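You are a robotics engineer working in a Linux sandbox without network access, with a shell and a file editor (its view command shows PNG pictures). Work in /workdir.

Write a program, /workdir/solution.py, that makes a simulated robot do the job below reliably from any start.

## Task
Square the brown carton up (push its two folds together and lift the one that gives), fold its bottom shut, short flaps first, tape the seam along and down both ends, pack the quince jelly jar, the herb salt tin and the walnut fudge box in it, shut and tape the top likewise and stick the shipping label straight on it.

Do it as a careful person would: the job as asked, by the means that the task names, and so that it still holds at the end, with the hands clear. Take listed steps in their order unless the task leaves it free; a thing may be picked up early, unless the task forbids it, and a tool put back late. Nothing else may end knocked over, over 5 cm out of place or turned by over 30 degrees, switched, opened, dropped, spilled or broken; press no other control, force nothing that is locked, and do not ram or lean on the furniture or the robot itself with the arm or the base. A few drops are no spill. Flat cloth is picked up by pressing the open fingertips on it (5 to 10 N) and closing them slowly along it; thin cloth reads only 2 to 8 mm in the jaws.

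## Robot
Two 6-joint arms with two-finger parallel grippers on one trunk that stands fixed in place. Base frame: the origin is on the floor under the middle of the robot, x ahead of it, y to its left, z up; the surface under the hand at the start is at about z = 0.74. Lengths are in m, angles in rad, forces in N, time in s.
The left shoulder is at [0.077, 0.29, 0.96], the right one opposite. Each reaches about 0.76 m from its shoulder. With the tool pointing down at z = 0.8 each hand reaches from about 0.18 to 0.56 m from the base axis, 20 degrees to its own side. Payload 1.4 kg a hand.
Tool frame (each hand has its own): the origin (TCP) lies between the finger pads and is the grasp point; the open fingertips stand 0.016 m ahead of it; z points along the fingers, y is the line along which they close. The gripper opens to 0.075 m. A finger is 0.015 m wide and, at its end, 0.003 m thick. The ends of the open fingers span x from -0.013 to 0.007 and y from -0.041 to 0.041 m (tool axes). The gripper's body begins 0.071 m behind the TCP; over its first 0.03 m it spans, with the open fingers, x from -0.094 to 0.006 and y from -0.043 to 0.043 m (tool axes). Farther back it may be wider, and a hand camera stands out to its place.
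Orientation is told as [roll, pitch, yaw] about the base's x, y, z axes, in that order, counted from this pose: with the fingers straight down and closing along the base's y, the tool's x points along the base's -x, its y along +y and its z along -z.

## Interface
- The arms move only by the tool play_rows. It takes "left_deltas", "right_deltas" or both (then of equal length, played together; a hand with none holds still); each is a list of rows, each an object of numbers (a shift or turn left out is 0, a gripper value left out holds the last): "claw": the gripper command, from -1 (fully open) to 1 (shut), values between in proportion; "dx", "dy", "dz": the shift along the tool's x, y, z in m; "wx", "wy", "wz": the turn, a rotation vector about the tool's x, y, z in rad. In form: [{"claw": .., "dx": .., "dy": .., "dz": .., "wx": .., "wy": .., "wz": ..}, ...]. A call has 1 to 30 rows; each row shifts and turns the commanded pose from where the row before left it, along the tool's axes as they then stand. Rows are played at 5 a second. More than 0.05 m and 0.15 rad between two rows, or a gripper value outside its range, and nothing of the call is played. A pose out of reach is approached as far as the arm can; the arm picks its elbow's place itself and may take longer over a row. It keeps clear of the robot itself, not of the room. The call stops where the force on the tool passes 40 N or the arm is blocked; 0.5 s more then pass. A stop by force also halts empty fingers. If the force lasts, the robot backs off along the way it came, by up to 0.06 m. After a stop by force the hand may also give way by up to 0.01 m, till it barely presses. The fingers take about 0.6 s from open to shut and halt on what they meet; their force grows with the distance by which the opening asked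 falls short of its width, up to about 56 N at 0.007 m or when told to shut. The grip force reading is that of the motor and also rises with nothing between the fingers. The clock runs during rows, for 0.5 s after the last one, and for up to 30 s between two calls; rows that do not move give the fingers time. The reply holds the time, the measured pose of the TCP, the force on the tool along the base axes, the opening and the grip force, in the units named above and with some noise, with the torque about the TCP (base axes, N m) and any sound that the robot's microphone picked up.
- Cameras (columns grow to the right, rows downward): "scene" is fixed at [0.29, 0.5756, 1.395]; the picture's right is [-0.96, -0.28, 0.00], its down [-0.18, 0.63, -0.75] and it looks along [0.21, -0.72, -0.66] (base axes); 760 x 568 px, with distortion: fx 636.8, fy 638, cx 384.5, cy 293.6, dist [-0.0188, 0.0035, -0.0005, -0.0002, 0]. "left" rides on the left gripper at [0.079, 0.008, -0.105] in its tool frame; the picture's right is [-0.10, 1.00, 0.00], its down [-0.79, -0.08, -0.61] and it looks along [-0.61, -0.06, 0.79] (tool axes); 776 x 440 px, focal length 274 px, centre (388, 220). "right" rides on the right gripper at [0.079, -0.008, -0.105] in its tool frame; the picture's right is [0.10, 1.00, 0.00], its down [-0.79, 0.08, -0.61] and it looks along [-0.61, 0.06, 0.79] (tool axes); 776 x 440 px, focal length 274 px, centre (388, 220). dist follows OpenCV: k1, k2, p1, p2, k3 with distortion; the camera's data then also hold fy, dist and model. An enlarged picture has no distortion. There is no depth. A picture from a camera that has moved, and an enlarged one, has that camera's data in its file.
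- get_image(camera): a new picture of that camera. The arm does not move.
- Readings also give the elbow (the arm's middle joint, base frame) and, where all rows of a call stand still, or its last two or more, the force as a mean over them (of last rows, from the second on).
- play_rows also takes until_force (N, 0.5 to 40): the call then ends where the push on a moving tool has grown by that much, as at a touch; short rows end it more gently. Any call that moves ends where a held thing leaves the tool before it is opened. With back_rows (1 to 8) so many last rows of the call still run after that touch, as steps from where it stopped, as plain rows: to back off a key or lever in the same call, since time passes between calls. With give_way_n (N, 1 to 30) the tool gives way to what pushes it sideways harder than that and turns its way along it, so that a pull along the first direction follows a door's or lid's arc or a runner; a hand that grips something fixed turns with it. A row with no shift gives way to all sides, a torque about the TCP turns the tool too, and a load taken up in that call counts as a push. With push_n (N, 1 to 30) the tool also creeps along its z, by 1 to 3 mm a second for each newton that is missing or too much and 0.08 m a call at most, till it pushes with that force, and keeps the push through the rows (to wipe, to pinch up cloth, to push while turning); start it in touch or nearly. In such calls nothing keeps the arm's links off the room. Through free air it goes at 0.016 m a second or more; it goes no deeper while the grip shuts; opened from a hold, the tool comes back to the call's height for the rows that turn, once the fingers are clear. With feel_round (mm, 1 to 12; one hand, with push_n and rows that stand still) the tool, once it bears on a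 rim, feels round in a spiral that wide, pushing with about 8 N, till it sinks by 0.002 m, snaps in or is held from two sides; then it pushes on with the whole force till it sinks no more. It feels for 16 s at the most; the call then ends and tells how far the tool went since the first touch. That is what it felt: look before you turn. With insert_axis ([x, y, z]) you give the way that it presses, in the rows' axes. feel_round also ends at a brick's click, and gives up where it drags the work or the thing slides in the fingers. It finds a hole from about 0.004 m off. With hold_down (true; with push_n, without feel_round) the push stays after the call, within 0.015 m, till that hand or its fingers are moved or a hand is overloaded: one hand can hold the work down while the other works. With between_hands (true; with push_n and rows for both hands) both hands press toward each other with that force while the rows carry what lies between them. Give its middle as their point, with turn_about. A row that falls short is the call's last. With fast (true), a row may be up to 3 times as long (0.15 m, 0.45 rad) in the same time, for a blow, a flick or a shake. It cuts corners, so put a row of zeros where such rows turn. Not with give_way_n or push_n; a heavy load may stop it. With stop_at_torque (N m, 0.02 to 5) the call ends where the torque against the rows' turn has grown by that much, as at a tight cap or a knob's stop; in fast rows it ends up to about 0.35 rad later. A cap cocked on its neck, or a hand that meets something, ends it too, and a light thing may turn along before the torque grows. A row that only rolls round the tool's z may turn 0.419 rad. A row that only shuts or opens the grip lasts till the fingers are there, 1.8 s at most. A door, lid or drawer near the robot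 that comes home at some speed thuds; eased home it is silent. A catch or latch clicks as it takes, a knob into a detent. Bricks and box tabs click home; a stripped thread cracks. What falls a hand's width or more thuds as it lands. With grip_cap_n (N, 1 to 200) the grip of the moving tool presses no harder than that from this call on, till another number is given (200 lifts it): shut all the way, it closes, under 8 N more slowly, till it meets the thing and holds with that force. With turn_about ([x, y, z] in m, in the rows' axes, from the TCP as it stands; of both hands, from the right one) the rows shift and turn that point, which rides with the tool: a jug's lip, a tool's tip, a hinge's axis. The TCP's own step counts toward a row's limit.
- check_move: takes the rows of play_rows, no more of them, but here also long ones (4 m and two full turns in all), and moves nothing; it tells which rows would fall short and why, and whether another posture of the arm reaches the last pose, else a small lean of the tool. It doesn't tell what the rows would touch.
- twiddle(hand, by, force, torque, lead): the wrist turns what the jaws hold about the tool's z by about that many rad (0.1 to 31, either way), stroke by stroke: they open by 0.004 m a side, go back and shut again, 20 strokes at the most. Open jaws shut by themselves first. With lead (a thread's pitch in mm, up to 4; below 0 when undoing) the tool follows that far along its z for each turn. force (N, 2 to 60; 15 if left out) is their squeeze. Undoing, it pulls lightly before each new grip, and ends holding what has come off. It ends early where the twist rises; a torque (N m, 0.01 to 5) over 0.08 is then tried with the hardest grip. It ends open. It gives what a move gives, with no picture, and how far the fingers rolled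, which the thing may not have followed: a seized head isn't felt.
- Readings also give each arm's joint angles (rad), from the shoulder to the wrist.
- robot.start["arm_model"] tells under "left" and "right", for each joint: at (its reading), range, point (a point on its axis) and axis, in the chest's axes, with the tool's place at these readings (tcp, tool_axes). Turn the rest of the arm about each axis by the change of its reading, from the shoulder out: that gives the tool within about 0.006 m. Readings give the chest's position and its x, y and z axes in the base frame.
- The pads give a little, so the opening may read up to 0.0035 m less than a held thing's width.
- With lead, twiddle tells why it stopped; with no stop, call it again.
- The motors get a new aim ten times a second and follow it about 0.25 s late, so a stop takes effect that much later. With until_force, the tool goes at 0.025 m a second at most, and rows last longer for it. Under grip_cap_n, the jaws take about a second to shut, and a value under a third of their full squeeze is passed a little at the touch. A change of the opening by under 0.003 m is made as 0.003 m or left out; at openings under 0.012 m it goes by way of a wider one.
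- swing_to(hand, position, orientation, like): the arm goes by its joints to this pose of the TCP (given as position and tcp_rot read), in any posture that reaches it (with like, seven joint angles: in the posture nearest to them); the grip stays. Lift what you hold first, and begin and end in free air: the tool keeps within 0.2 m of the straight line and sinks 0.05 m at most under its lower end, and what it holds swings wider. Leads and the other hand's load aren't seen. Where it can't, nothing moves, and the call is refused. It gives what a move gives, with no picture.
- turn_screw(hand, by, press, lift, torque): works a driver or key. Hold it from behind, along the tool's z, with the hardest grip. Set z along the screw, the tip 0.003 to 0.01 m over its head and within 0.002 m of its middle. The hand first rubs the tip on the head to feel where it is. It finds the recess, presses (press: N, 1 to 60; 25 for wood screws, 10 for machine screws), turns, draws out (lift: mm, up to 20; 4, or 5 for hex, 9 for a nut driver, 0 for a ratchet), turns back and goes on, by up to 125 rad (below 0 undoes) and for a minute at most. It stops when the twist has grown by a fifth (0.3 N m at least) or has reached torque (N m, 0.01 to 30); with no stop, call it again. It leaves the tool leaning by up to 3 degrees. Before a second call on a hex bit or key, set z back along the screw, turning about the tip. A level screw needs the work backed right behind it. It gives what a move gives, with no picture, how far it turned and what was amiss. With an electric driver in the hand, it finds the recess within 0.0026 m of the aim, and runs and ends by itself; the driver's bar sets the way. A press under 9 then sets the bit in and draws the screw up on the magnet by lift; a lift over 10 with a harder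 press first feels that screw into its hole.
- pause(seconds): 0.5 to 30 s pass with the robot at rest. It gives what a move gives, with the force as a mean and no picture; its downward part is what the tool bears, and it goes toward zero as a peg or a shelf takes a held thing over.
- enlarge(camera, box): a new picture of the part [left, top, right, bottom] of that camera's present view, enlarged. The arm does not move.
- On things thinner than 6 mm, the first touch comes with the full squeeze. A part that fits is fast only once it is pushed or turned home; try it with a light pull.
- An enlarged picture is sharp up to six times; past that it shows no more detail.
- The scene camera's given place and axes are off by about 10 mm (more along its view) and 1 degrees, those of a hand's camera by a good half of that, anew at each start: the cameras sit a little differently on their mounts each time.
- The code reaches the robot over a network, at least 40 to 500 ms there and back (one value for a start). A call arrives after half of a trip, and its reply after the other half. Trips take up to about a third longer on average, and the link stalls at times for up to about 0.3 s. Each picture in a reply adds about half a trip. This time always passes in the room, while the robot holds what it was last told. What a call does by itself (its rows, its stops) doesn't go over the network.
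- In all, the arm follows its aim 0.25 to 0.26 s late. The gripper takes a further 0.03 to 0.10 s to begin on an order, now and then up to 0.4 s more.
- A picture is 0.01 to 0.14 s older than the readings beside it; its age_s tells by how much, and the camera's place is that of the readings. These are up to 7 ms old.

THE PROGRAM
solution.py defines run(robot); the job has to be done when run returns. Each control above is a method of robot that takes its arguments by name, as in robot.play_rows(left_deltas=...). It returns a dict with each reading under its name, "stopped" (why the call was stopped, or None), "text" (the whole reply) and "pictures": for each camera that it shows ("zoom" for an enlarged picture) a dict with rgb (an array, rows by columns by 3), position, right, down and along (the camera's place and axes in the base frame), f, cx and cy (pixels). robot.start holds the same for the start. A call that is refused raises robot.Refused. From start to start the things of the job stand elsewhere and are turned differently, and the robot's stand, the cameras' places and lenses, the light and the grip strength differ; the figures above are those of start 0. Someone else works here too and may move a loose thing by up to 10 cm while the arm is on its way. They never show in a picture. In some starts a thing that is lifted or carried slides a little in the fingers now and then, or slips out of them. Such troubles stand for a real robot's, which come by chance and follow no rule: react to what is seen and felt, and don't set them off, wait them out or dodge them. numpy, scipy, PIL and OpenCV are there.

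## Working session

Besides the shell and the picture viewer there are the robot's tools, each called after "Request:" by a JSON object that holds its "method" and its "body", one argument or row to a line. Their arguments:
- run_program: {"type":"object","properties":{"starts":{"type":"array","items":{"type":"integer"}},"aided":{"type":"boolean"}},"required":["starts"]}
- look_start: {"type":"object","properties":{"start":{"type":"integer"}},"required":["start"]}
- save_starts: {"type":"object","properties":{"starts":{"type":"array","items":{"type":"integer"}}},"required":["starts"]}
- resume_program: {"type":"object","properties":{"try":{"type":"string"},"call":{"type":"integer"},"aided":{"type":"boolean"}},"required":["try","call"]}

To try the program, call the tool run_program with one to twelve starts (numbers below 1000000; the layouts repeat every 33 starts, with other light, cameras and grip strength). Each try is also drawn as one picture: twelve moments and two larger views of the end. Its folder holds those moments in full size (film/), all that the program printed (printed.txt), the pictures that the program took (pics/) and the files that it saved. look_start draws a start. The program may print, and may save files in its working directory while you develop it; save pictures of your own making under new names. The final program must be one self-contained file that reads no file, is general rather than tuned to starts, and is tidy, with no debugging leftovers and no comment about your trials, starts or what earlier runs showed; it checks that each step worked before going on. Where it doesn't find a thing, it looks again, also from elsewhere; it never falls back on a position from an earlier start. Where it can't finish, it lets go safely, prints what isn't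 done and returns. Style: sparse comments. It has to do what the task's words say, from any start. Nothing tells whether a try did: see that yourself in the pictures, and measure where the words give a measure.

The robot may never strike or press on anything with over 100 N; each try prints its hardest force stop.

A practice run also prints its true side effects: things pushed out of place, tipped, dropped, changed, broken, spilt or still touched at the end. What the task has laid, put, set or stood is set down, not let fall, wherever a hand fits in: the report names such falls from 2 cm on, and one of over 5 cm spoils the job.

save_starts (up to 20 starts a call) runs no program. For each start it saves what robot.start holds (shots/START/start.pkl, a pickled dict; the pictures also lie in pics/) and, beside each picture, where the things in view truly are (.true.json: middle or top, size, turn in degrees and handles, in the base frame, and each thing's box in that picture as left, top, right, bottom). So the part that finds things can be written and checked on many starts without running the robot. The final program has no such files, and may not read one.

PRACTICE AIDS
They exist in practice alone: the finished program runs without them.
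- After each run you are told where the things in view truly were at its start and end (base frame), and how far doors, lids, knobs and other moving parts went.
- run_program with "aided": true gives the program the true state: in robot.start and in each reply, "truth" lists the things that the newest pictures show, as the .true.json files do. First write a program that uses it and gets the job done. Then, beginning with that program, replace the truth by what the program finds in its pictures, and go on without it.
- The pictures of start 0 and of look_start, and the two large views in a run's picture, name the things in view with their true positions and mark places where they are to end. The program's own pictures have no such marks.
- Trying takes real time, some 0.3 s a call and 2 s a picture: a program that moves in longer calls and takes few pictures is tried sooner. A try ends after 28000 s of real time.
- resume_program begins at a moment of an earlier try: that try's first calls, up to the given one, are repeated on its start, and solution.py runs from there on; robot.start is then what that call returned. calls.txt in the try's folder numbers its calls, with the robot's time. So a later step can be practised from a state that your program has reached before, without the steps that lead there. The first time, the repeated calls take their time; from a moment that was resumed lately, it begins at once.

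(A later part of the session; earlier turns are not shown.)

```bash
cd /workdir; cat src/m_job.py src/k_tape.py
```

```text
# ---------------------------------------------------------------- the job

VISITS = (('right', [.3, .8, -.8]), ('left', [.3, -.8, -.7]), ('right', [.6, .2, -1]))


class Job(Rig):
    """The arms, and what is known of the things on the table."""

    def __init__(self, robot):
        super().__init__(robot)
        self.places, self.carton, self.outcomes, self.views = {}, None, (), []
        self.table = self.width = self.home = self.label = None

    def survey(self):
        views, angles, scenes = look_around(self)
        flat = calibrate(self, views, angles)
        self.believe(Carton(planar(*flat), FLAT))
        parts = flat_carton(flat)
        for name, middle in (('gun', (.42, -.48)), *((name, (.47, .1)) for name in (*GOODS, 'label'))):
            x = find(views[::2], name, middle, 0.28)[0]
            x = fit(views, appearance(name), x, (.01, .01, .1), (.005, .003))[0]
            self.note(name, planar(*x))
            parts += appearance(name)(x)
        self.scene_fix = align_scene(scenes, parts, self.carton.middle())
        self.table, self.width, self.things['others'] = map_table(views, self.things, self.carton.middle()[:2])

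    def on_table(self, P):
        """How far the points lie inside the table's edges."""
        x, y, _ = np.moveaxis(apply(inv(self.table), P), -1, 0)
        return np.minimum(x, np.minimum(y, self.width - y))

    def room(self, P, without=()):
        """How far the points lie from all things."""
        return np.min([distance(solid, P) for name, solid in self.solids(None, without).items() if name != 'table'], 0)

    def believe(self, carton):
        self.carton, self.things['carton'] = carton, carton.solids()

    def note(self, name, T):
        if name == 'label':
            T = T @ pose(rz(np.pi * (T[0, 0] < 0)))
            self.things['sheet'] = {'': box(T, [-.06, -.042, .055], [.06, .042, .088])}
        self.places[name], self.things[name] = T, solids_of(name, T)

    def glance(self, around):
        """Views of the points from the scene camera, and from each hand that happens to have them in sight."""
        views = [self.view('scene', around)]
        for hand, arm in self.arms.items():
            Y = apply(inv(arm.now() @ arm.mount @ arm.lens), around)
            if (np.abs(Y[:, :2]) < Y[:, 2:] * [1.3, .75]).all(1).mean() > 0.3:
                views.append(self.view(hand))
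        return views

    def visit(self, hand, target, direction, distance):
        """A view of the target from a free hand, which then goes back; none if it cannot get there."""
        back = self[hand].aim
        if self[hand].push.any() or len(self[hand].load):
            return []
        try:
            self.travel(**{hand: view_pose(self, hand, target, direction, distance)})
        except Failed:
            return []
        view = self.view(hand)
        self.travel(**{hand: back})
        return [view]

    def see(self, name, hand, closely=False):
        """Finds a loose thing again, first where it was, then all round and from other sides."""
        T = self.places[name]
        x, middle = np.r_[T[:2, 3], heading(T[:3, 0])], T[:3, 3] + EZ * 0.04
        views = self.visit(hand, middle, [.4, 0, -1], 0.22) if closely else [self.view(hand)]
        found, share = fit(views, appearance(name), x, (.02, .02, .2 if SYMMETRY[name] else 1e-6))[:2]
        for radius, side in ((.12, None), (.15, 0), (.25, .5), (.25, -.5)):
            if share > 0.5:
                break
            views += [self.view('scene', middle + shell([-radius] * 3, [radius] * 3, 1))] if side is None else \
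                self.visit(hand, middle, [.4, side, -1], 0.36)
            found, share = find(views, name, x[:2], radius)
        need(share > 0.35, f'the {name} is not to be seen')
        self.note(name, planar(*found[:2], x[2] + (wrap(found[2] - x[2], SYMMETRY[name]) if SYMMETRY[name] else 0)))
        return self.places[name]

    def see_carton(self, *guesses):
        """Finds the carton in one of the guessed states; looks from other sides as long as it is in doubt."""
        P, middle = guesses[0].points(), guesses[0].middle()
        self.views = views = self.glance(middle + (P - middle) * 1.7)
        for hand, direction in (*VISITS, (None, None)):
            fits = [fit_carton(views, c, 0) for c in guesses]
            if len(fits) > 1 or fits[0][1] < 0.58:
                fits += [fit_carton(views, c, 0.13) for c in guesses]
            carton, share, error = max(fits, key=lambda found: found[1])
            self.debug_fit(views, guesses, 0, carton, share, error)
            if share > 0.42:
                self.believe(carton)
            if not hand or (share > 0.53 and error < 0.0035):
                break
            views += self.visit(hand, carton.middle() if share > 0.42 else middle, direction, 0.36)
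        need(share > 0.42, 'the carton is not to be seen as it should stand')
        return carton

    def expect(self, *outcomes):
        """Notes how the carton may come out of what the hands are about to do."""
        self.outcomes = outcomes

    def review(self):
        """Looks how the carton has come out."""
        self.believe(self.outcomes[0])
        self.see_carton(*self.outcomes)

    def confirm(self, within=0.008):
        """Makes sure that the carton is still where the hands were sent."""
        before = self.carton.frame
        need((np.array(gap(self.see_carton(self.carton).frame, before)) < [within, 0.08]).all(), 'the carton has moved')
        return self.carton


def let_be(rig):
    """Sets down what is held, lets go of the carton and draws the hands back."""
    rig.things['carton'] = {(k, name): solid for k, c in enumerate([rig.carton, *rig.outcomes])
                            for name, solid in c.solids().items()}
    dropped = {arm.held[0]: hand for hand, arm in rig.arms.items() if arm.lost_load()}
    for name, hand in dropped.items():
        G = rig[hand].now() @ inv(rig[hand].held[1])
        rig.note(name, planar(*G[:2, 3], heading(G[:3, 0])))
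        rig[hand].carry()
    for hand in sorted(HANDS, key=lambda hand: rig[hand].held is not None):
        arm = rig[hand]
        with suppress(Failed):
            rig.press(**{hand: 0 * EZ})
            if not arm.held:
                let_go(rig, hand, min(OPEN, arm.width + 0.025 * (arm.jaws < 0.001 < arm.width)))
            rig.move(**{hand: raised(arm.aim, .05) if arm.held else raised(arm.aim, .01) @ shift(-EZ * .05)}, step=.02)
        with suppress(Failed):
            if arm.held:
                put_down(rig, hand, rig.places[arm.held[0]])
            rig.travel(**{hand: REST[hand]})
    for name, hand in dropped.items():
        with suppress(Failed):
            rig.see(name, hand, closely=True)


def persist(rig, action, done=None, tries=5):
    """Repeats an action till its aim is seen to be reached, or it runs through; a hitch means a fresh start."""
    reason = 'it does not come out as it should'
    for _ in range(tries):
        if done and done(rig.carton):
            return
        try:
            rig.expect()
            action(rig)
            if not done:
                return
        except Failed as hitch:
            reason = str(hitch)
            rig.debug('HITCH ' + reason)
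            print(f'Starting afresh, since {reason}.')
            let_be(rig)
            rig.see_carton(rig.carton, *rig.outcomes)
    need(done and done(rig.carton), reason)


def lay_flat_open(rig):
    flat = flat_goal(rig)
    sliding = sum(gap(flat, rig.carton.frame)) > 0.001
    make_room(rig, flat, sliding)
    if sliding:
        slide_flat(rig, flat)
    open_up(rig)


def square(rig):
    def on_end(c):
        return abs(c.frame[2, 1]) > 0.7

    def next_step(rig):
        c = rig.carton
        if on_end(c) and at_spot(c, SPOT[False], 0.045, 30):
            square_up(rig)
        elif on_end(c):
            shift_carton(rig, SPOT[False])
        elif c.angle > rad(33):
            stand_up(rig)
            rig.mark('stood')
        else:
            lay_flat_open(rig)
            rig.mark('half')

    persist(rig, next_step, lambda c: on_end(c) and rad(85) < c.angle < rad(99), 12)


def straighten(rig, spot, *leeway):
    """Brings the carton to a spot, or as near to it as it will go."""
    with suppress(Failed):
        persist(rig, lambda rig: shift_carton(rig, spot), lambda c: at_spot(c, spot, *leeway), 3)


def in_place(action):
    """The action, done after the carton has been brought back to its spot, if it has strayed and is still open."""
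    def prepared(rig):
        if rig.carton.flaps.get(FRONT, 0) < rad(70):
            straighten(rig, SPOT[rig.carton.upright()], 0.022, 7)
        action(rig)
    return prepared


def shut(rig):
    def bent(*flaps):
        return lambda c: min(c.flaps.get(flap, 0) for flap in flaps) > rad(30 if len(flaps) == 1 else 60)

    def fold(rig):
        straighten(rig, *([SPOT[True]] if upright else [SQUARED, 0.022, 9]))
        if not fold_short_flaps(rig) and upright:
            splay(rig, FRONT)
            splay(rig, BACK)

    upright = rig.carton.upright()
    persist(rig, fold, bent(*SHORTS))
    rig.mark('short%d' % upright)
    straighten(rig, SPOT[upright])
    persist(rig, in_place(bend_front_flap), bent(FRONT))
    persist(rig, in_place(bend_back_flap), bent(BACK))


def seal(rig):
    try:
        persist(rig, in_place(tape))
    except Failed:
        if not (min(rig.carton.flaps.get(flap, 0) for flap in (FRONT, BACK)) > rad(85) and taped(rig)):
            raise


def pack(rig):
    straighten(rig, SPOT[True])
    for name in STOWAGE:
        persist(rig, lambda rig: stow(rig, name), lambda c: name not in rig.places)


def label(rig):
    persist(rig, stick_label)
    check_label(rig)


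def finish(rig):
    persist(rig, return_gun, lambda c: (np.array(gap(rig.places['gun'], rig.home)) < [0.03, 0.3]).all())
    rig.travel(**REST)


STEPS = [('look round', lambda rig: rig.survey()),
         ('lay the tape gun ready', lambda rig: persist(rig, stage_gun)),
         ('square the carton up', square),
         ('fold the bottom shut', shut),
         ('tape the bottom', seal),
         ('turn the carton over', lambda rig: persist(rig, turn_over, lambda c: turned_over(rig))),
         ('pack the goods', pack),
         ('fold the top shut', shut),
         ('tape the top', seal),
         ('stick the label on', label),
         ('put the tape gun back', finish)]


def run(robot):
    rig = Job(robot)
    for k, (_, step) in enumerate(STEPS):
        try:
            step(rig)
        except Exception as trouble:
            left = [name for name, _ in STEPS[k:]]
            with suppress(Exception):
                let_be(rig)
                finish(rig)
                left.pop()
            print(f'Stopped, since {trouble}. Not done: {", ".join(left) or "nothing"}.')
            return
    print('The carton is packed, taped and labelled.')
# ---------------------------------------------------------------- taping

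# The roller's way: mm along the seam, mm over the lid, the handle's rise in degrees, N along, N up, and rows.
FAR_HALF = np.array([
    (-150, -48, 82, 0, 0, 0), (-135, -48, 84, 0, 0, 3), (-120.5, -48, 84, 1.5, 0, 4), (-120.5, -48, 84, 5.5, .5, 5),
    (-120.5, -35, 84, 5.5, .8, 3), (-120.5, -22, 84, 5.5, .8, 3), (-120.5, -8, 84, 5.5, .8, 3),
    (-120.5, -8, 84, 1.5, .5, 3), (-118.5, 6, 84, 1.5, .3, 2), (-110, 9, 83, 1.5, -.5, 2), (-110, 8.4, 82, 2.7, -5, 3),
    (-110, 9, 82, 1, -.5, 3), (-97, 13, 80, 1, 0, 3), (-97, 12, 80, .5, -6, 3), (-70, 12, 74, .5, -6, 4)])
NEAR_HALF = np.array([
    FAR_HALF[-1], (0, 12, 56, .5, -6, 7), (50, 12, 48, .5, -6, 5), (98, 12, 43, .5, -6, 5), (100, 12, 42, .5, -2, 2),
    (110, 8.4, 42, 0, -1.5, 2), (110, 8.4, 42, -1.8, -5, 3), (111, 9, 41, 0, -1, 3), (121.5, 3, 39, 0, -.3, 2),
    (120.5, -9, 36, -1, -.3, 2), (120.5, -9, 36, -5.5, -.5, 4), (120.5, -22, 31, -5.5, -.8, 3),
    (120.5, -33, 30, -5.5, -.8, 3), (120.5, -43, 30, -5.5, -.8, 3)])
CUTS = np.array([NEAR_HALF[-1], *((120.5, -46, rise, -4.5, -.3, 3) for rise in range(38, 69, 6))])
BACKHAND = pose(ry(-rad(20)) @ axes(-EZ, EX), [-.045, -.017, .008]) @ shift(-TIP)
FOREHANDS = pose(ry(-rad(np.arange(10, 36, 6.0))) @ axes(-EZ, -EX), [-.06, -.017, .012]) @ shift(-TIP)


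def gun_at(along, up, rise):
    """The gun's frame in the lid's."""
    R = ry(-rad(rise)) @ np.array([[-1.0, 0, 0], [0, 0, 1], [0, 1, 0]])
    return pose(R, np.array([along, 0, up]) / 1000) @ shift(-ROLLER)


def backhand_merit(rig, G):
    return rig['right'].best_of(BACKHAND[None], over(rig, 'gun', G), hand_points(.055), room=0.02)[1]


def stage_gun(rig):
    """Lays the tape gun aside, turned so that the right hand can take it as it has to for taping."""
    G, points = rig.places['gun'], points_of('gun')
    x, y, yaw = grid(np.arange(.3, .53, .02), np.arange(-.74, -.5, .02), rad(np.arange(0, 61, 10)))
    spots = pose(rz(yaw), np.c_[x, y, 0 * x + TABLE])
    P = apply(spots, points[::2])
    busy = rings(SPOT[False], .2, [TABLE])
    if rig.carton.angle == FLAT:
        busy = np.vstack([busy, apply(flat_goal(rig), [[.3, -.1, 0], [.3, 0, 0], [.26, .12, 0]])])
    away = np.linalg.norm(P[:, :, None, :2] - busy[:, :2], axis=3).min((1, 2))
    cost = 8 * np.maximum(0, 0.1 - away) + np.hypot(x - .37, y + .66)
    cost += 99 * ((rig.on_table(apply(spots, [.03, 0, 0])) < 0.05) | (rig.room(P, ['gun']).min(1) < 0.02))
    best = (-9, None, None)
    for k in np.argsort(cost)[:150]:
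        if 1 - cost[k] > best[0] and (merit := backhand_merit(rig, spots[k])) > 0.3:
            stages = over(rig, 'gun', spots[k]) + over(rig, 'gun', G)
            j, other = rig['right'].best_of(FOREHANDS, stages, hand_points(.055))
            best = max(best, (min(merit, other) - cost[k], spots[k], j), key=lambda plan: plan[0])
    need(best[0] > -1, 'there is no room for the tape gun')
    pick_up(rig, 'right', 'gun', FOREHANDS, 0.1 * np.abs(np.arange(len(FOREHANDS)) - best[2]))
    if rig.home is None:
        rig.home = rig.places['gun']
    put_down(rig, 'right', best[1])


def return_gun(rig):
    stages = over(rig, 'gun', rig.home)
    merits = [rig['right'].best_of(H[None], stages, hand_points(.055))[1] for H in FOREHANDS]
    pick_up(rig, 'right', 'gun', FOREHANDS, -np.array(merits))
    put_down(rig, 'right', rig.home)


def gun_sweep(rig, lid, H, legs, margin=0.0):
    """The right arm and the gun as solids at each leg, as they stand and, with a margin, as they are told to."""
    arm, sweep, (width, _, _, weight, centre) = rig['right'], [], GRIPS['gun']
    for *place, along, up, _ in legs:
        G = lid @ gun_at(*place)
        q = arm.angles(G @ H)
        asked = leaning('right', q - arm.offsets, lid[:3, :3] @ [along, 0, up], apply(inv(H), ROLLER))
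        asked = leaning('right', asked, EZ * weight, apply(inv(H), centre))
        sweep.append({**arm_solids('right', q, width, arm.footing), **solids_of('gun', G),
                      **told(grown(arm_solids('right', asked, width), margin))})
    return sweep


def roll_on(rig, lid, H, legs):
    """Goes from the first leg to the last, and lets the arm catch up after each."""
    for start, (*place, along, up, rows) in zip(legs, legs[1:]):
        path = [lid @ gun_at(*point) @ H for point in np.linspace(start[:3], place, int(rows) + 1)[1:]]
        rig.play({'right': path}, pushes={'right': lid[:3, :3] @ [along, 0, up]})
        rig.debug_roller(lid, H, place, along, up)


def cut_tape(rig, lid, H):
    """Tips the gun till the blade is heard to cut, and draws it off the wall."""
    for legs in zip(CUTS, CUTS[1:]):
        roll_on(rig, lid, H, legs)
        if rig.sounds[-1:] == ['snap'] and legs[1][2] > 45:
            break
    along, up, rise = legs[1][:3]
    roll_on(rig, lid, H, [legs[1], (along, up, rise, 0, 0, 3), (along + 25, up, rise, 0, 0, 4)])


def hold_aside(rig, lid, H):
    """The left hand leaves the seam and holds the carton by the far edge of its lid."""
    arm, P = rig['left'], lid @ shift([.06, -.06, 0])
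    sweep = gun_sweep(rig, lid, H, NEAR_HALF[:1]) + gun_sweep(rig, lid, H, [*NEAR_HALF[[2, 5, 8, 11, 13]], CUTS[5]], 0.025)
    hold = arm.choose('hold the carton', [(P, {**rig.solids(), **solids}, -EZ * 15) for solids in sweep],
                      lambda R: 0.4 * np.arccos(-R[:, 2, 2]))
    rig.press(left=0 * EZ)
    rig.move(left=raised(arm.aim, 0.025))
    arm.point = TIP
    rig.travel(left=raised(P @ hold, 0.025), jaws={'left': 0})
    rig.move(left=P @ hold, step=0.01, pushes={'left': -EZ * 3})
    rig.press(left=-EZ * 15)


def tape_cover(views, F, lengths):
    """How much of a stretch along the frame's x is seen to be redder than the card beside it; nan if out of sight."""
    along, across = np.meshgrid(lengths, (-.055, .055, -.008, .008))
    P, rises = apply(F, np.stack([along, across, 0 * along], -1)), []
    for view in views:
        if unit(view.eye - F[:3, 3]) @ F[:3, 2] > 0.3:
            red = view.read(view.tinted((1, 0, 0), 1), P)
            rises.append(red[2:] - np.fmin(*red[:2]))
    rises = np.ma.median(np.ma.masked_invalid(np.reshape(rises, (-1, 2, len(lengths)))), 0) if rises else None
    return np.nan if rises is None or rises.count() < 0.7 * rises.size else (rises > 0.12).mean()


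def taped(rig):
    """Whether tape is seen all along the seam and down both ends."""
    lid = rig.see_carton(rig.carton).lid()
    views = rig.glance(rig.carton.points())
    for hand, way, lengths in (('right', 0, np.arange(-.1, .101, .01)), ('right', -1, np.arange(-.005, .0151, .004)),
                               ('left', 1, np.arange(-.015, .0051, .004))):
        F = lid @ pose(ry(way * np.pi / 2), [way * (LONG / 2 + CARD), 0, -.025 * abs(way)])
        for aside in (0, .5, -.5):
            if np.isnan(tape_cover(views, F, lengths)):
                views += rig.visit(hand, F[:3, 3], aside * F[:3, 1] - F[:3, 2] - 0.7 * EZ, 0.26)
        rig.debug_tape(views, F, lengths)
        if tape_cover(views, F, lengths) < 0.8:
            return False
    return True


def tape(rig):
    """Shuts the long flaps and runs one strip up the far wall, along the seam and down the near wall."""
    if backhand_merit(rig, rig.places['gun']) < 0.15:
        stage_gun(rig)
    lid = rig.carton.lid()
    lid = hold_shut(rig, gun_sweep(rig, lid, BACKHAND, FAR_HALF[[1, 6, 9, -1]])).lid()
    H = pick_up(rig, 'right', 'gun', BACKHAND[None])
    rig['right'].point = apply(inv(H), ROLLER)
    rig.travel(right=lid @ gun_at(*FAR_HALF[0, :3]) @ H)
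    rig.settle('right')
    rig.press(left=-EZ * 17)
    rig.mark('ready%d' % rig.carton.upright())
    lay_strip(rig, lid, H)


def lay_strip(rig, lid, H):
    rig.sounds.clear()
    roll_on(rig, lid, H, FAR_HALF)
    hold_aside(rig, lid, H)
    roll_on(rig, lid, H, NEAR_HALF[:-1])
    whole = 'snap' not in rig.sounds
    roll_on(rig, lid, H, NEAR_HALF[-2:])
    cut_tape(rig, lid, H)
    rig.debug('cut')
    rig.press(left=0 * EZ)
    rig.move(left=raised(rig['left'].aim, 0.03))
    rig.debug('lifted')
    rig.travel(left=REST['left'])
    rig.debug('left gone')
    put_down(rig, 'right', rig.places['gun'])
    need(taped(rig) and whole, 'the tape does not run all the way')
```

```bash
cd /workdir; cat src/h_carton.py
```

```text
# ---------------------------------------------------------------- squaring up and moving the carton

SPOT = {False: (0.439, -0.176, rad(135)), True: (0.485, -0.203, rad(133))}
SQUARED, TURNED = (0.42, -0.156, rad(124)), (0.425, -0.18, rad(112))
PAD = np.array([.003, -OPEN / 2, .011])
EDGE = EY * (CREASE['front'] + FLAP)
SPLAY = rad(-18)
MOVABLE = ('carton', 'gun', *GOODS)


def beyond_tips(width):
    points = hand_points(width)
    return points[points[:, 2] < -0.012]


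def touch_options(point, R, *turns):
    options, cost = variants(R, *turns)
    return pose(options, -options @ point), cost


def on_fold(angle, out=0.0, up=0.0):
    """Where a pad lies on the right wall, next to the fold that gives, in the carton's frame."""
    lean = rad(np.interp(angle, [50, 100], [40, 22]))
    W = Carton(np.eye(4), rad(angle)).wall('right')[0]
    point = apply(W, [np.interp(angle, [15, 50], [.1415, .1285]), -.072, -CARD]) + [out, 0, up]
    return pose(axes([-np.sin(lean), 0, -np.cos(lean)], -EY), point)


def on_strip(y, z):
    return shift([.022, y, z])


def plan_opening(rig, C):
    """How the left hand pins the lower flap and the right one lifts the fold, and the merit of that."""
    solids = rig.solids(without=MOVABLE)
    pins, cost = touch_options(TIP, axes([.4, .62, -1], -EX), (EX, 7), ([0, .85, .53], 30), (EZ, 12))
    strip, push = C @ on_strip(-.117, .004), C[:3, :3] @ [0, 2, -8]
    stages = [(strip, solids, push), (C @ on_strip(-.145, .03), solids)]
    k, merit = rig['left'].best_of(pins, stages, beyond_tips(0), cost)
    if merit < 0.1:
        return None, None, merit
    solids.update(rig['left'].solids(strip @ pins[k], 0, push))
    pads, cost = touch_options(PAD, np.eye(3), (EY, 55), (EZ, 14), (EX, 7))
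    stages = [(C @ on_fold(*p), solids) for p in ((2, .01, .035), (2, .014), (18,), (50,), (48, .02, .04), (103,))]
    j, other = rig['right'].best_of(pads, stages, beyond_tips(OPEN), cost)
    return pins[k], pads[j], min(merit, other)


def plan_slide(rig, C, D):
    """The two hands' poses against the flat carton's folds, in its frame, and their merit."""
    holds, merit = {}, 1
    for hand, x, ways in (('left', -.111, [axes([.35, 0, -1], -EX)]),
                          ('right', .256, [axes(-EZ, EX), axes([.5, 0, -1], -EY)])):
        options, cost = touch_options(TIP, ways, (EY, 15), (EX, 45), (EZ, 20))
        stages = [(T @ shift([x + SIDE[hand] * .008, 0, up]), rig.solids(without=MOVABLE, flat=Carton(T, FLAT).solids()))
                  for T, up in ((C, .04), (C, 0), (D, 0))]
        k, own = rig[hand].best_of(options, stages, beyond_tips(0), cost, 0.015)
        holds[hand], merit = shift([x, 0, .002]) @ options[k], min(merit, own)
    return holds, merit


def flat_goal(rig):
    """The nearest place for the flat carton at which it can be opened and stood up."""
    C = rig.carton.frame
    x, y, turn = grid(np.arange(-2, 5) * .025, np.arange(-4, 2) * .03, rad([-30, -20, -10, 0, 10, 20]))
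    costs = np.hypot(np.hypot(x, y), turn * 0.25) * 3
    rim = shell([-.11, -.127, .005], [.255, .127, .005], .03)
    best = (-9, None)
    for k in np.argsort(costs):
        D = shift([x[k], y[k], 0]) @ C @ shift(EX * .07) @ pose(rz(turn[k])) @ shift(-EX * .07)
        worth = 0.6 if costs[k] else 1
        if best[0] >= min(worth - costs[k], 0.35):
            break
        if costs[k] and (rig.on_table(apply(D, [[.022, -.14, 0], [.26, -.072, 0]])).min() < 0.005 or
                         rig.room(apply(D, rim), MOVABLE).min() < 0.02):
            continue
        merit = plan_opening(rig, D)[2]
        if merit > max(0.1, best[0] + costs[k]):
            merit = min(merit, plan_standing(rig, Carton(D, rad(45)))[0], plan_slide(rig, C, D)[1] if costs[k] else 1)
        if merit > 0.1:
            best = max(best, (min(merit, worth) - costs[k], D), key=lambda pair: pair[0])
    need(best[1] is not None, 'the flat carton lies out of reach')
    return best[1]


def slide_flat(rig, D):
    C = rig.carton.frame
    holds, merit = plan_slide(rig, C, D)
    need(merit > 0.1, 'the flat carton cannot be slid')

    def both(T, out=0.0, up=0.0):
        return {hand: T @ shift([SIDE[hand] * out, 0, up]) @ holds[hand] for hand in HANDS}

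    def squeeze(T, force, down):
        return {hand: T[:3, :3] @ [-SIDE[hand] * force, 0, -down] for hand in HANDS}

    rig.travel(**both(C, .01, .04), jaws=dict.fromkeys(HANDS, 0))
    C = rig.confirm(0.015).frame
    rig.settle(*HANDS)
    rig.expect(*(Carton(D, angle) for angle in sorted({FLAT, rig.carton.angle})))
    rig.move(**both(C, .01), step=.015, pushes=squeeze(C, 0, 1.5))
    for hand in HANDS:  # the fingertips would jam on the table, so they go just over it
        holds[hand] = raised(holds[hand], rig[hand].now()[2, 3] - rig[hand].aim[2, 3] + 0.002)
    rig.move(**both(C, .01), pushes=squeeze(C, 0, 0))
    rig.move(**both(C), step=.005, pushes=squeeze(C, 3.5, 0))
    rig.debug('squeezed')
    rig.move(**both(D), step=.01, turn=.03, pushes=squeeze(D, 3.5, 0))
    rig.debug('slid')
    rig.move(**both(D, .01), step=.01, pushes=squeeze(D, 0, 0))
    rig.move(**both(D, .01, .05))
    rig.review()


def pin_flap(rig, c, pin):
    """Sets the left fingertips on the strip of the lower flap that the upper one leaves bare."""
    C, ajar = c.frame, c.angle > rad(5)
    y, too_far, lowest = -.121 if ajar else -.124, 0.0, 0.0035
    for _ in range(8):
        rig.move(left=C @ on_strip(y - .008, .02) @ pin, pushes={'left': 0 * EZ}, step=.015)
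        rig.move(left=[C @ on_strip(y - .001, .011) @ pin, C @ on_strip(y, .004) @ pin], step=.005)
        rig.press(left=C[:3, :3] @ [0, 1, -3])
        T = rig['left'].now()
        miss = 0 if ajar else short_of_flap(rig.view('left'), C, apply(T, FINGER_ENDS.mean(0))) - 0.0034
        rig.debug(f'pin {y:.4f} {miss:.4f}')
        height = apply(inv(C) @ T, TIP)[2]
        lowest = min(lowest, height)
        if height > lowest + 0.0055:  # on top of the upper flap
            too_far, y = y, y - np.clip(-0.7 * miss, 0.002, 0.01)
        elif abs(miss) < 0.002 or too_far - y < 0.0026:
            rig.press(left=C[:3, :3] @ [0, 3, -8])
            return
        else:
            y = min(y + np.clip(0.7 * miss, -0.008, 0.008), too_far - 0.002)
    raise Failed('the lower flap cannot be pinned')


def open_up(rig):
    """Pins the lower flap, pushes the right fold toward the left one and lifts it till the walls give."""
    c, first = rig.carton, np.degrees(rig.carton.angle)
    pin, pad, merit = plan_opening(rig, c.frame)
    need(merit > 0.1, 'the flat carton lies out of reach')
    rig['right'].point = PAD
    rig.travel(left=c.frame @ on_strip(-.145, .035) @ pin, right=c.frame @ on_fold(first, .01, .035) @ pad,
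               jaws={'left': 0, 'right': OPEN})
    C = rig.confirm(0.015).frame
    pin_flap(rig, rig.carton, pin)
    pinned_at = rig['left'].now()

    def fold(places, step, push=(0, 0, 0)):
        rig.move(right=[C @ on_fold(*np.atleast_1d(place)) @ pad for place in places], step=step, turn=.1,
                 pushes={'right': C[:3, :3] @ push})

    rig.expect(*(Carton(C, angle) for angle in (rad(45), FLAT, rad(10), rad(25))))
    fold([(first, .016, .015)], .01)
    rig.settle('right')
    fold([(first, .014)], .01, (0, 0, -2.5 * (first < 5)))
    fold([(first, .002)], .005, (-3.5, -.7, -2))
    rig.debug('touch')
    angle = first
    for last in [stop for stop in (18, 36, 58, 103) if stop > first + 5]:
        fold(np.arange(angle + 1, last + 1), *((.008, (-4, -.8, 1)) if angle == first else (.02, (-1.5, -.7, 0))))
        rig.debug(str(last))
        angle = last
        held = gap(rig['left'].now(), pinned_at)[0] < 0.01 and gap(rig['right'].now(), rig['right'].aim)[0] < 0.016
        if not held:
            break
    rest = 48 if held and angle > 90 else first
    fold([*((t, .004) for t in np.linspace(angle * 0.92, rest, 7)), (rest, .025, .01), (rest, .025, .05)], .025)
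    rig.debug('eased')
    rig.press(left=0 * EZ)
    rig.move(left=C @ on_strip(-.155, .04) @ pin)
    rig.debug('unpinned')
    rig['right'].point = TIP
    rig.believe(rig.outcomes[0])
    rig.travel(left=REST['left'])
    rig.review()


def slanted(slant, side):
    """The tool's axes with the jaws astride a flap, coming in over its free edge at a slant."""
    z = np.c_[np.sin(rad(slant)), -np.cos(rad(slant)), 0 * slant]
    y = side[:, None] * EZ
    return np.stack([np.cross(y, z), y, z], -1)


def pinches(slants, places, depth):
    """Ways to take a flap by its faces, in the flap's frame, with the slant and the place of each."""
    slant, place, side = grid(slants, places, (-1, 1))
    tips = np.c_[place, 0 * place + FLAP - depth, 0 * place]
    holds = pose(slanted(slant, side), tips) @ shift(-TIP)
    card = apply(inv(holds), shell([-.1, 0, 0], [.1, FLAP, 0], .01))
    free = np.min([distance(solid, card) for solid in palm_solids(np.eye(4), -.066)], (0, 2)) > 0.006
    return holds[free], slant[free], place[free]


def pinched(rig, *hands):
    need(min(rig[hand].width for hand in hands) > 0.0008, 'a flap is not between the fingers')


def tilted(E, degrees):
    """The carton's frame when it is tilted about the far edge of its lowest flap, which lies at E."""
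    return E @ pose(rx(-rad(degrees))) @ shift(-EDGE)


def astride(F, degrees, aside):
    """A flap's frame, tipped outward about its free edge and shifted to its outer side."""
    return F @ shift(EY * FLAP) @ pose(rx(-rad(degrees))) @ shift([0, -FLAP, -aside])


def rising(c, lift, askew):
    """The states of the half-open carton on its way from lying to standing at the work spot."""
    goal = standing(*np.add(SPOT[False], [0, 0, rad(askew)]), c.angle)
    first, last = c.frame @ shift(EDGE), goal.frame @ shift(EDGE) @ pose(rx(np.pi / 2))
    way = [(0, 34, 0, .5), (.05, 38, .6, 1), (.25, 45, 1, 1), (.5, 52, 1, 1), (.75, 62, 1, 1), (1, 72, .5, 1),
           (1, 78, 0, .5), (1, 90, 0, .1)]
    return [c.but(tilted(raised(between(first, last, t), up * lift), tilt), flaps={BACK: SPLAY * hanging})
            for t, tilt, up, hanging in way]


def before_flap(c, pitch):
    return shift(EZ * .015 - c.frame[:3, 1] * .035) @ astride(c.flap(*BACK), pitch, .022)


def plan_standing(rig, c, askews=(0,)):
    """The merit of the right hand's best hold on the upper long flap, that hold, its pitch, and the carton's way."""
    holds, slant, place = pinches(range(-56, 57, 8), (-.06, -.03, 0, .03, .06), 0.035)
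    around, best = rig.solids(without=MOVABLE), (-9, None, None, None)
    for askew, lift, pitch in zip(*grid(askews, (.03, .06, .09), (40, 52))):
        way, extra = rising(c, lift, askew), lift + 0.005 * (pitch + askew) - 0.23
        stages = [(T, {**around, **s.solids([BACK])})
                  for T, s in ((before_flap(c, pitch), c), *((s.flap(*BACK), s) for s in way))]
        k, merit = rig['right'].best_of(holds, stages, hand_points(.02), abs(place) * 2 + abs(slant) * .002)
        merit = min(merit, rig.room(np.vstack([s.points() for s in way]), MOVABLE).min() / 0.025)
        best = max(best, (merit - extra, holds[k], pitch, way), key=lambda plan: plan[0])
        if merit > 0.7:
            break
    return best


def stand_up(rig):
    """The right hand takes the half-open carton by its upper long flap and stands it bottom up."""
    c = rig.carton
    merit, H, pitch, way = plan_standing(rig, c, (0, 20, 40))
    need(merit > -0.1, 'the right hand finds no way to stand the carton up')
    A = astride(c.flap(*BACK), pitch, .022) @ H
    rig.travel(right=before_flap(c, pitch) @ H, jaws={'right': OPEN})
    rig.confirm()
    rig.expect(way[-1], c)
    rig.move(right=A, step=.015)
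    skews = np.linspace(pitch, 0, 7)
    widths = 0.035 * np.sin(rad(skews)) + 0.004
    path = [astride(c.but(tilted(c.frame @ shift(EDGE), .7 * (pitch - skew))).flap(*BACK, -rad(.3 * (pitch - skew))),
                    skew, (width - 0.004) / 2) @ H for skew, width in zip(skews, widths)]
    rig.play({'right': [between(A, path[0], .5), path[0], path[0], *path, path[-1], path[-1]]},
             {'right': [widths[0] + .004] * 3 + [*widths[1:-1], 0]})
    pinched(rig, 'right')
    poses = [s.flap(*BACK) @ H for s in way]
    for part in (poses[1:6], poses[6:]):
        rig.move(right=part, step=.022)
    rig.settle('right', tries=1)
    rig.debug('stood')
    rig.grip('right', [.01, .03, .05], 5)
    rig.debug('let go')
    rig.move(right=raised(poses[-1], 0.012) @ shift(-EZ * 0.06))
    rig.review()


def square_up(rig, most=152):
    """Both hands take a long flap and push the two sharp folds together, past square, so that it stays square."""
    c, flaps = rig.carton, {'right': BACK, 'left': FRONT}
    holds, slant, place = pinches(range(-48, 49, 8), (-.06, -.03, 0, .03, .06), 0.035)

    def sheared(angle, up=0.006):
        s = standing(*SQUARED, rad(angle))
        return s.but(raised(s.frame, up), flaps=dict.fromkeys(flaps.values(), SPLAY))

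    states = [c.but(raised(c.frame, 0.006), flaps=dict.fromkeys(flaps.values(), SPLAY)), sheared(95), sheared(most)]
    H = {}
    for hand, flap in flaps.items():
        stages = [(s.flap(*flap) @ shift(EY * out), {**rig.solids(carton=s.solids([flap])),
                                                     **(rig['right'].solids(s.flap(*BACK) @ H['right'], .02) if H else {})})
                  for s, out in ((states[0], .04), *((s, 0) for s in states))]
        H[hand] = holds[rig[hand].select('square the carton', holds, stages, hand_points(.02),
                                         abs(place) * 2 + abs(slant) * .002)]

    def both(states):
        return {hand: [s.flap(*flap) @ H[hand] for s in states] for hand, flap in flaps.items()}

    A = {hand: astride(c.flap(*flap), np.degrees(c.flaps.get(flap, 0) - SPLAY), 0) @ H[hand] for hand, flap in flaps.items()}
    rig.travel(**{hand: T @ shift(-EZ * .055) for hand, T in A.items()}, jaws=dict.fromkeys(HANDS, .06))
    rig.confirm(0.012)
    rig.expect(standing(*SQUARED, rad(88)).folded(-6, -6))
    rig.move(**A, step=.02)
    rig.together(both([states[0].but(c.frame)]), jaws=dict.fromkeys(HANDS, 0))
    rig.press(2, left=0 * EZ)
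    pinched(rig, *HANDS)
    rig.together(both([states[0], *map(sheared, np.linspace(np.degrees(c.angle) + 10, most, 11))]), .02)
    rig.call('pause', seconds=4)
    rig.debug('sheared')
    rig.together(both([*map(sheared, np.linspace(most, 88, 6)), sheared(88, 0)]), .02)
    rig.play({hand: [rig[hand].aim] * 3 for hand in HANDS}, dict.fromkeys(HANDS, .05))
    rig.move(**{hand: raised(rig[hand].aim, .012) @ shift(-EZ * .075) for hand in HANDS})
    rig.review()


def turn_over(rig):
    """Two fingertips lift the carton by its ends and roll it toward its heavy, shut side."""
    c, lid = rig.carton, rig.carton.lid()
    first = lid[2, 2] > 0.5
    pivot = apply(lid, [0, 0, -.079])
    start, end = planar(*pivot[:2], heading(lid[:3, 0]), pivot[2]), planar(*TURNED, .821)
    top = .9 if first else .865
    way = [(0, pivot[2], 0, 0), (.15, (pivot[2] + top) / 2 + .005, 10, 10), (.5, top, 36, 36), (1, top - .01, 65, 65),
           (1, end[2, 3], 65, 90)]
    frames = [between(start, end, t) for t, *_ in way]
    frames = [raised(P, z - P[2, 3]) for P, (_, z, *_) in zip(frames, way)]
    H = {}
    for hand in HANDS:
        inward = EX * SIDE[hand]
        F = shift(-inward * (LONG / 2 + CARD))
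        stages = [(start @ shift(-inward * .02) @ F, rig.solids())]
        for P, (*_, turn, roll) in zip(frames, way):
            T = P @ pose(rx(rad(turn))) @ F
            body = c.but(P @ pose(rx(rad(roll))) @ inv(start) @ c.frame).solids()
            stages.append((T, rig.solids(carton=body), P[:3, :3] @ inward * 7))
        H[hand] = F @ rig[hand].choose('turn the carton over', stages,
                                       lambda R: 0.3 * np.abs(np.arccos(R[..., 2] @ inward) - rad(55)))

    def both(P, turn, out=0.0):
        return {hand: P @ pose(rx(rad(turn)), -EX * SIDE[hand] * out) @ H[hand] for hand in HANDS}

    def squeeze(P, force, up=0.0):
        return {hand: P[:3, 0] * SIDE[hand] * force + EZ * up for hand in HANDS}

    rig.travel(**both(start, 0, .02), jaws=dict.fromkeys(HANDS, 0))
    rig.confirm()
    on_side, shut = (c.but(end @ pose(rx(rad(roll))) @ inv(start) @ c.frame) for roll in (90 * first, 0))
    rig.expect(standing(*TURNED, upright=True), on_side.resting(), shut.resting())
    rig.move(**both(start, 0, .004), step=.01)
    rig.settle(*HANDS)
    rig.move(**both(start, 0), step=.005, pushes=squeeze(start, 7))
    for P, (*_, turn, roll) in zip(frames[1:], way[1:]):
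        rig.together(both(P, turn), .015, .09, pushes=squeeze(P, 7, .6 * (roll < 90)))
        rig.debug(f'turn {roll}')
    rig.press(**squeeze(end, 0))
    rig.move(**both(end, 65, .03), step=.012)
    rig.things['carton'] = {**rig.outcomes[0].solids(), 'side': box(end, [-.11, -.11, -.1], [.11, .11, .075])}
    rig.travel(**REST)
    rig.review()


def turned_over(rig):
    """Whether the carton stands upright. Its outline is the same either way up, so the tape has to tell."""
    c = rig.carton
    if abs(c.frame[2, 1]) > 0.7:
        place = (*c.middle()[:2], heading(c.frame[:3, 0]), c.angle)
        bottom_up = standing(*place).folded(90, 90, 90)
        cover = tape_cover(rig.views, bottom_up.lid(), np.arange(-.08, .081, .01))
        if np.isfinite(cover) and c.upright() == (cover > 0.5):
            rig.believe(bottom_up if cover > 0.5 else standing(*place, True))
    return rig.carton.upright()


def at_spot(c, spot, within=0.014, degrees=4.5):
    x, y, yaw = spot
    return np.linalg.norm(c.middle()[:2] - [x, y]) < within and abs(wrap(heading(c.frame[:3, 0]) - yaw)) < rad(degrees)


def lead(rig, flaps, way):
    """A hand takes one of these upright flaps from above, and by it leads the carton through the given states."""
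    c, plans = rig.carton, []
    holds, slant, place = pinches(range(-80, 81, 8), (-.07, -.04, -.02, 0, .02, .04, .07), .03)
    cost = abs(slant) * .003 + abs(place) * 3
    for hand, flap in (('right', BACK), ('right', FRONT), ('left', FRONT), ('left', BACK)):
        if flap in flaps:
            stages = [(raised(s.flap(*flap), up), rig.solids(carton=s.solids([flap])))
                      for s, up in ((c, .045), *((s, 0) for s in (c, *way)), (way[-1], .045))]
            k, merit = rig[hand].best_of(holds, stages, hand_points(.04), cost)
            plans.append((min(merit, 0.4), hand, [s.flap(*flap) @ holds[k] for s in (c, *way)]))
    merit, hand, path = max(plans, key=lambda plan: plan[0])
    need(merit > 0.1, 'no hand finds a way to take the carton by a flap')
    rig.travel(**{other_of(hand): REST[other_of(hand)]})
    rig.travel(**{hand: raised(path[0], 0.045)}, jaws={hand: 0.05})
    rig.confirm(0.012)
    rig.expect(way[-1])
    rig.move(**{hand: path[0]}, step=0.02)
    rig.settle(hand)
    rig.grip(hand, [.03, .015, .005, 0], 5)
    pinched(rig, hand)
    rig.move(**{hand: path[1:]}, step=0.015, turn=0.07)
    rig.settle(hand)
    rig.grip(hand, 0.04, 4)
    rig.move(**{hand: raised(path[-1], 0.045)})
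    rig.review()


def shift_carton(rig, spot):
    c = rig.carton
    goal = standing(*spot, c.angle, c.upright()).frame
    lead(rig, (FRONT, BACK), [c.but(raised(between(c.frame, goal, t), 0.003 * (t < 1))) for t in (.2, .8, 1)])


def splay(rig, flap):
    """Bends a long flap outward, off the way of the short ones."""
    lead(rig, [flap], [rig.carton.but(flaps={flap: rad(angle)}) for angle in (-12, -24, -6)])
```

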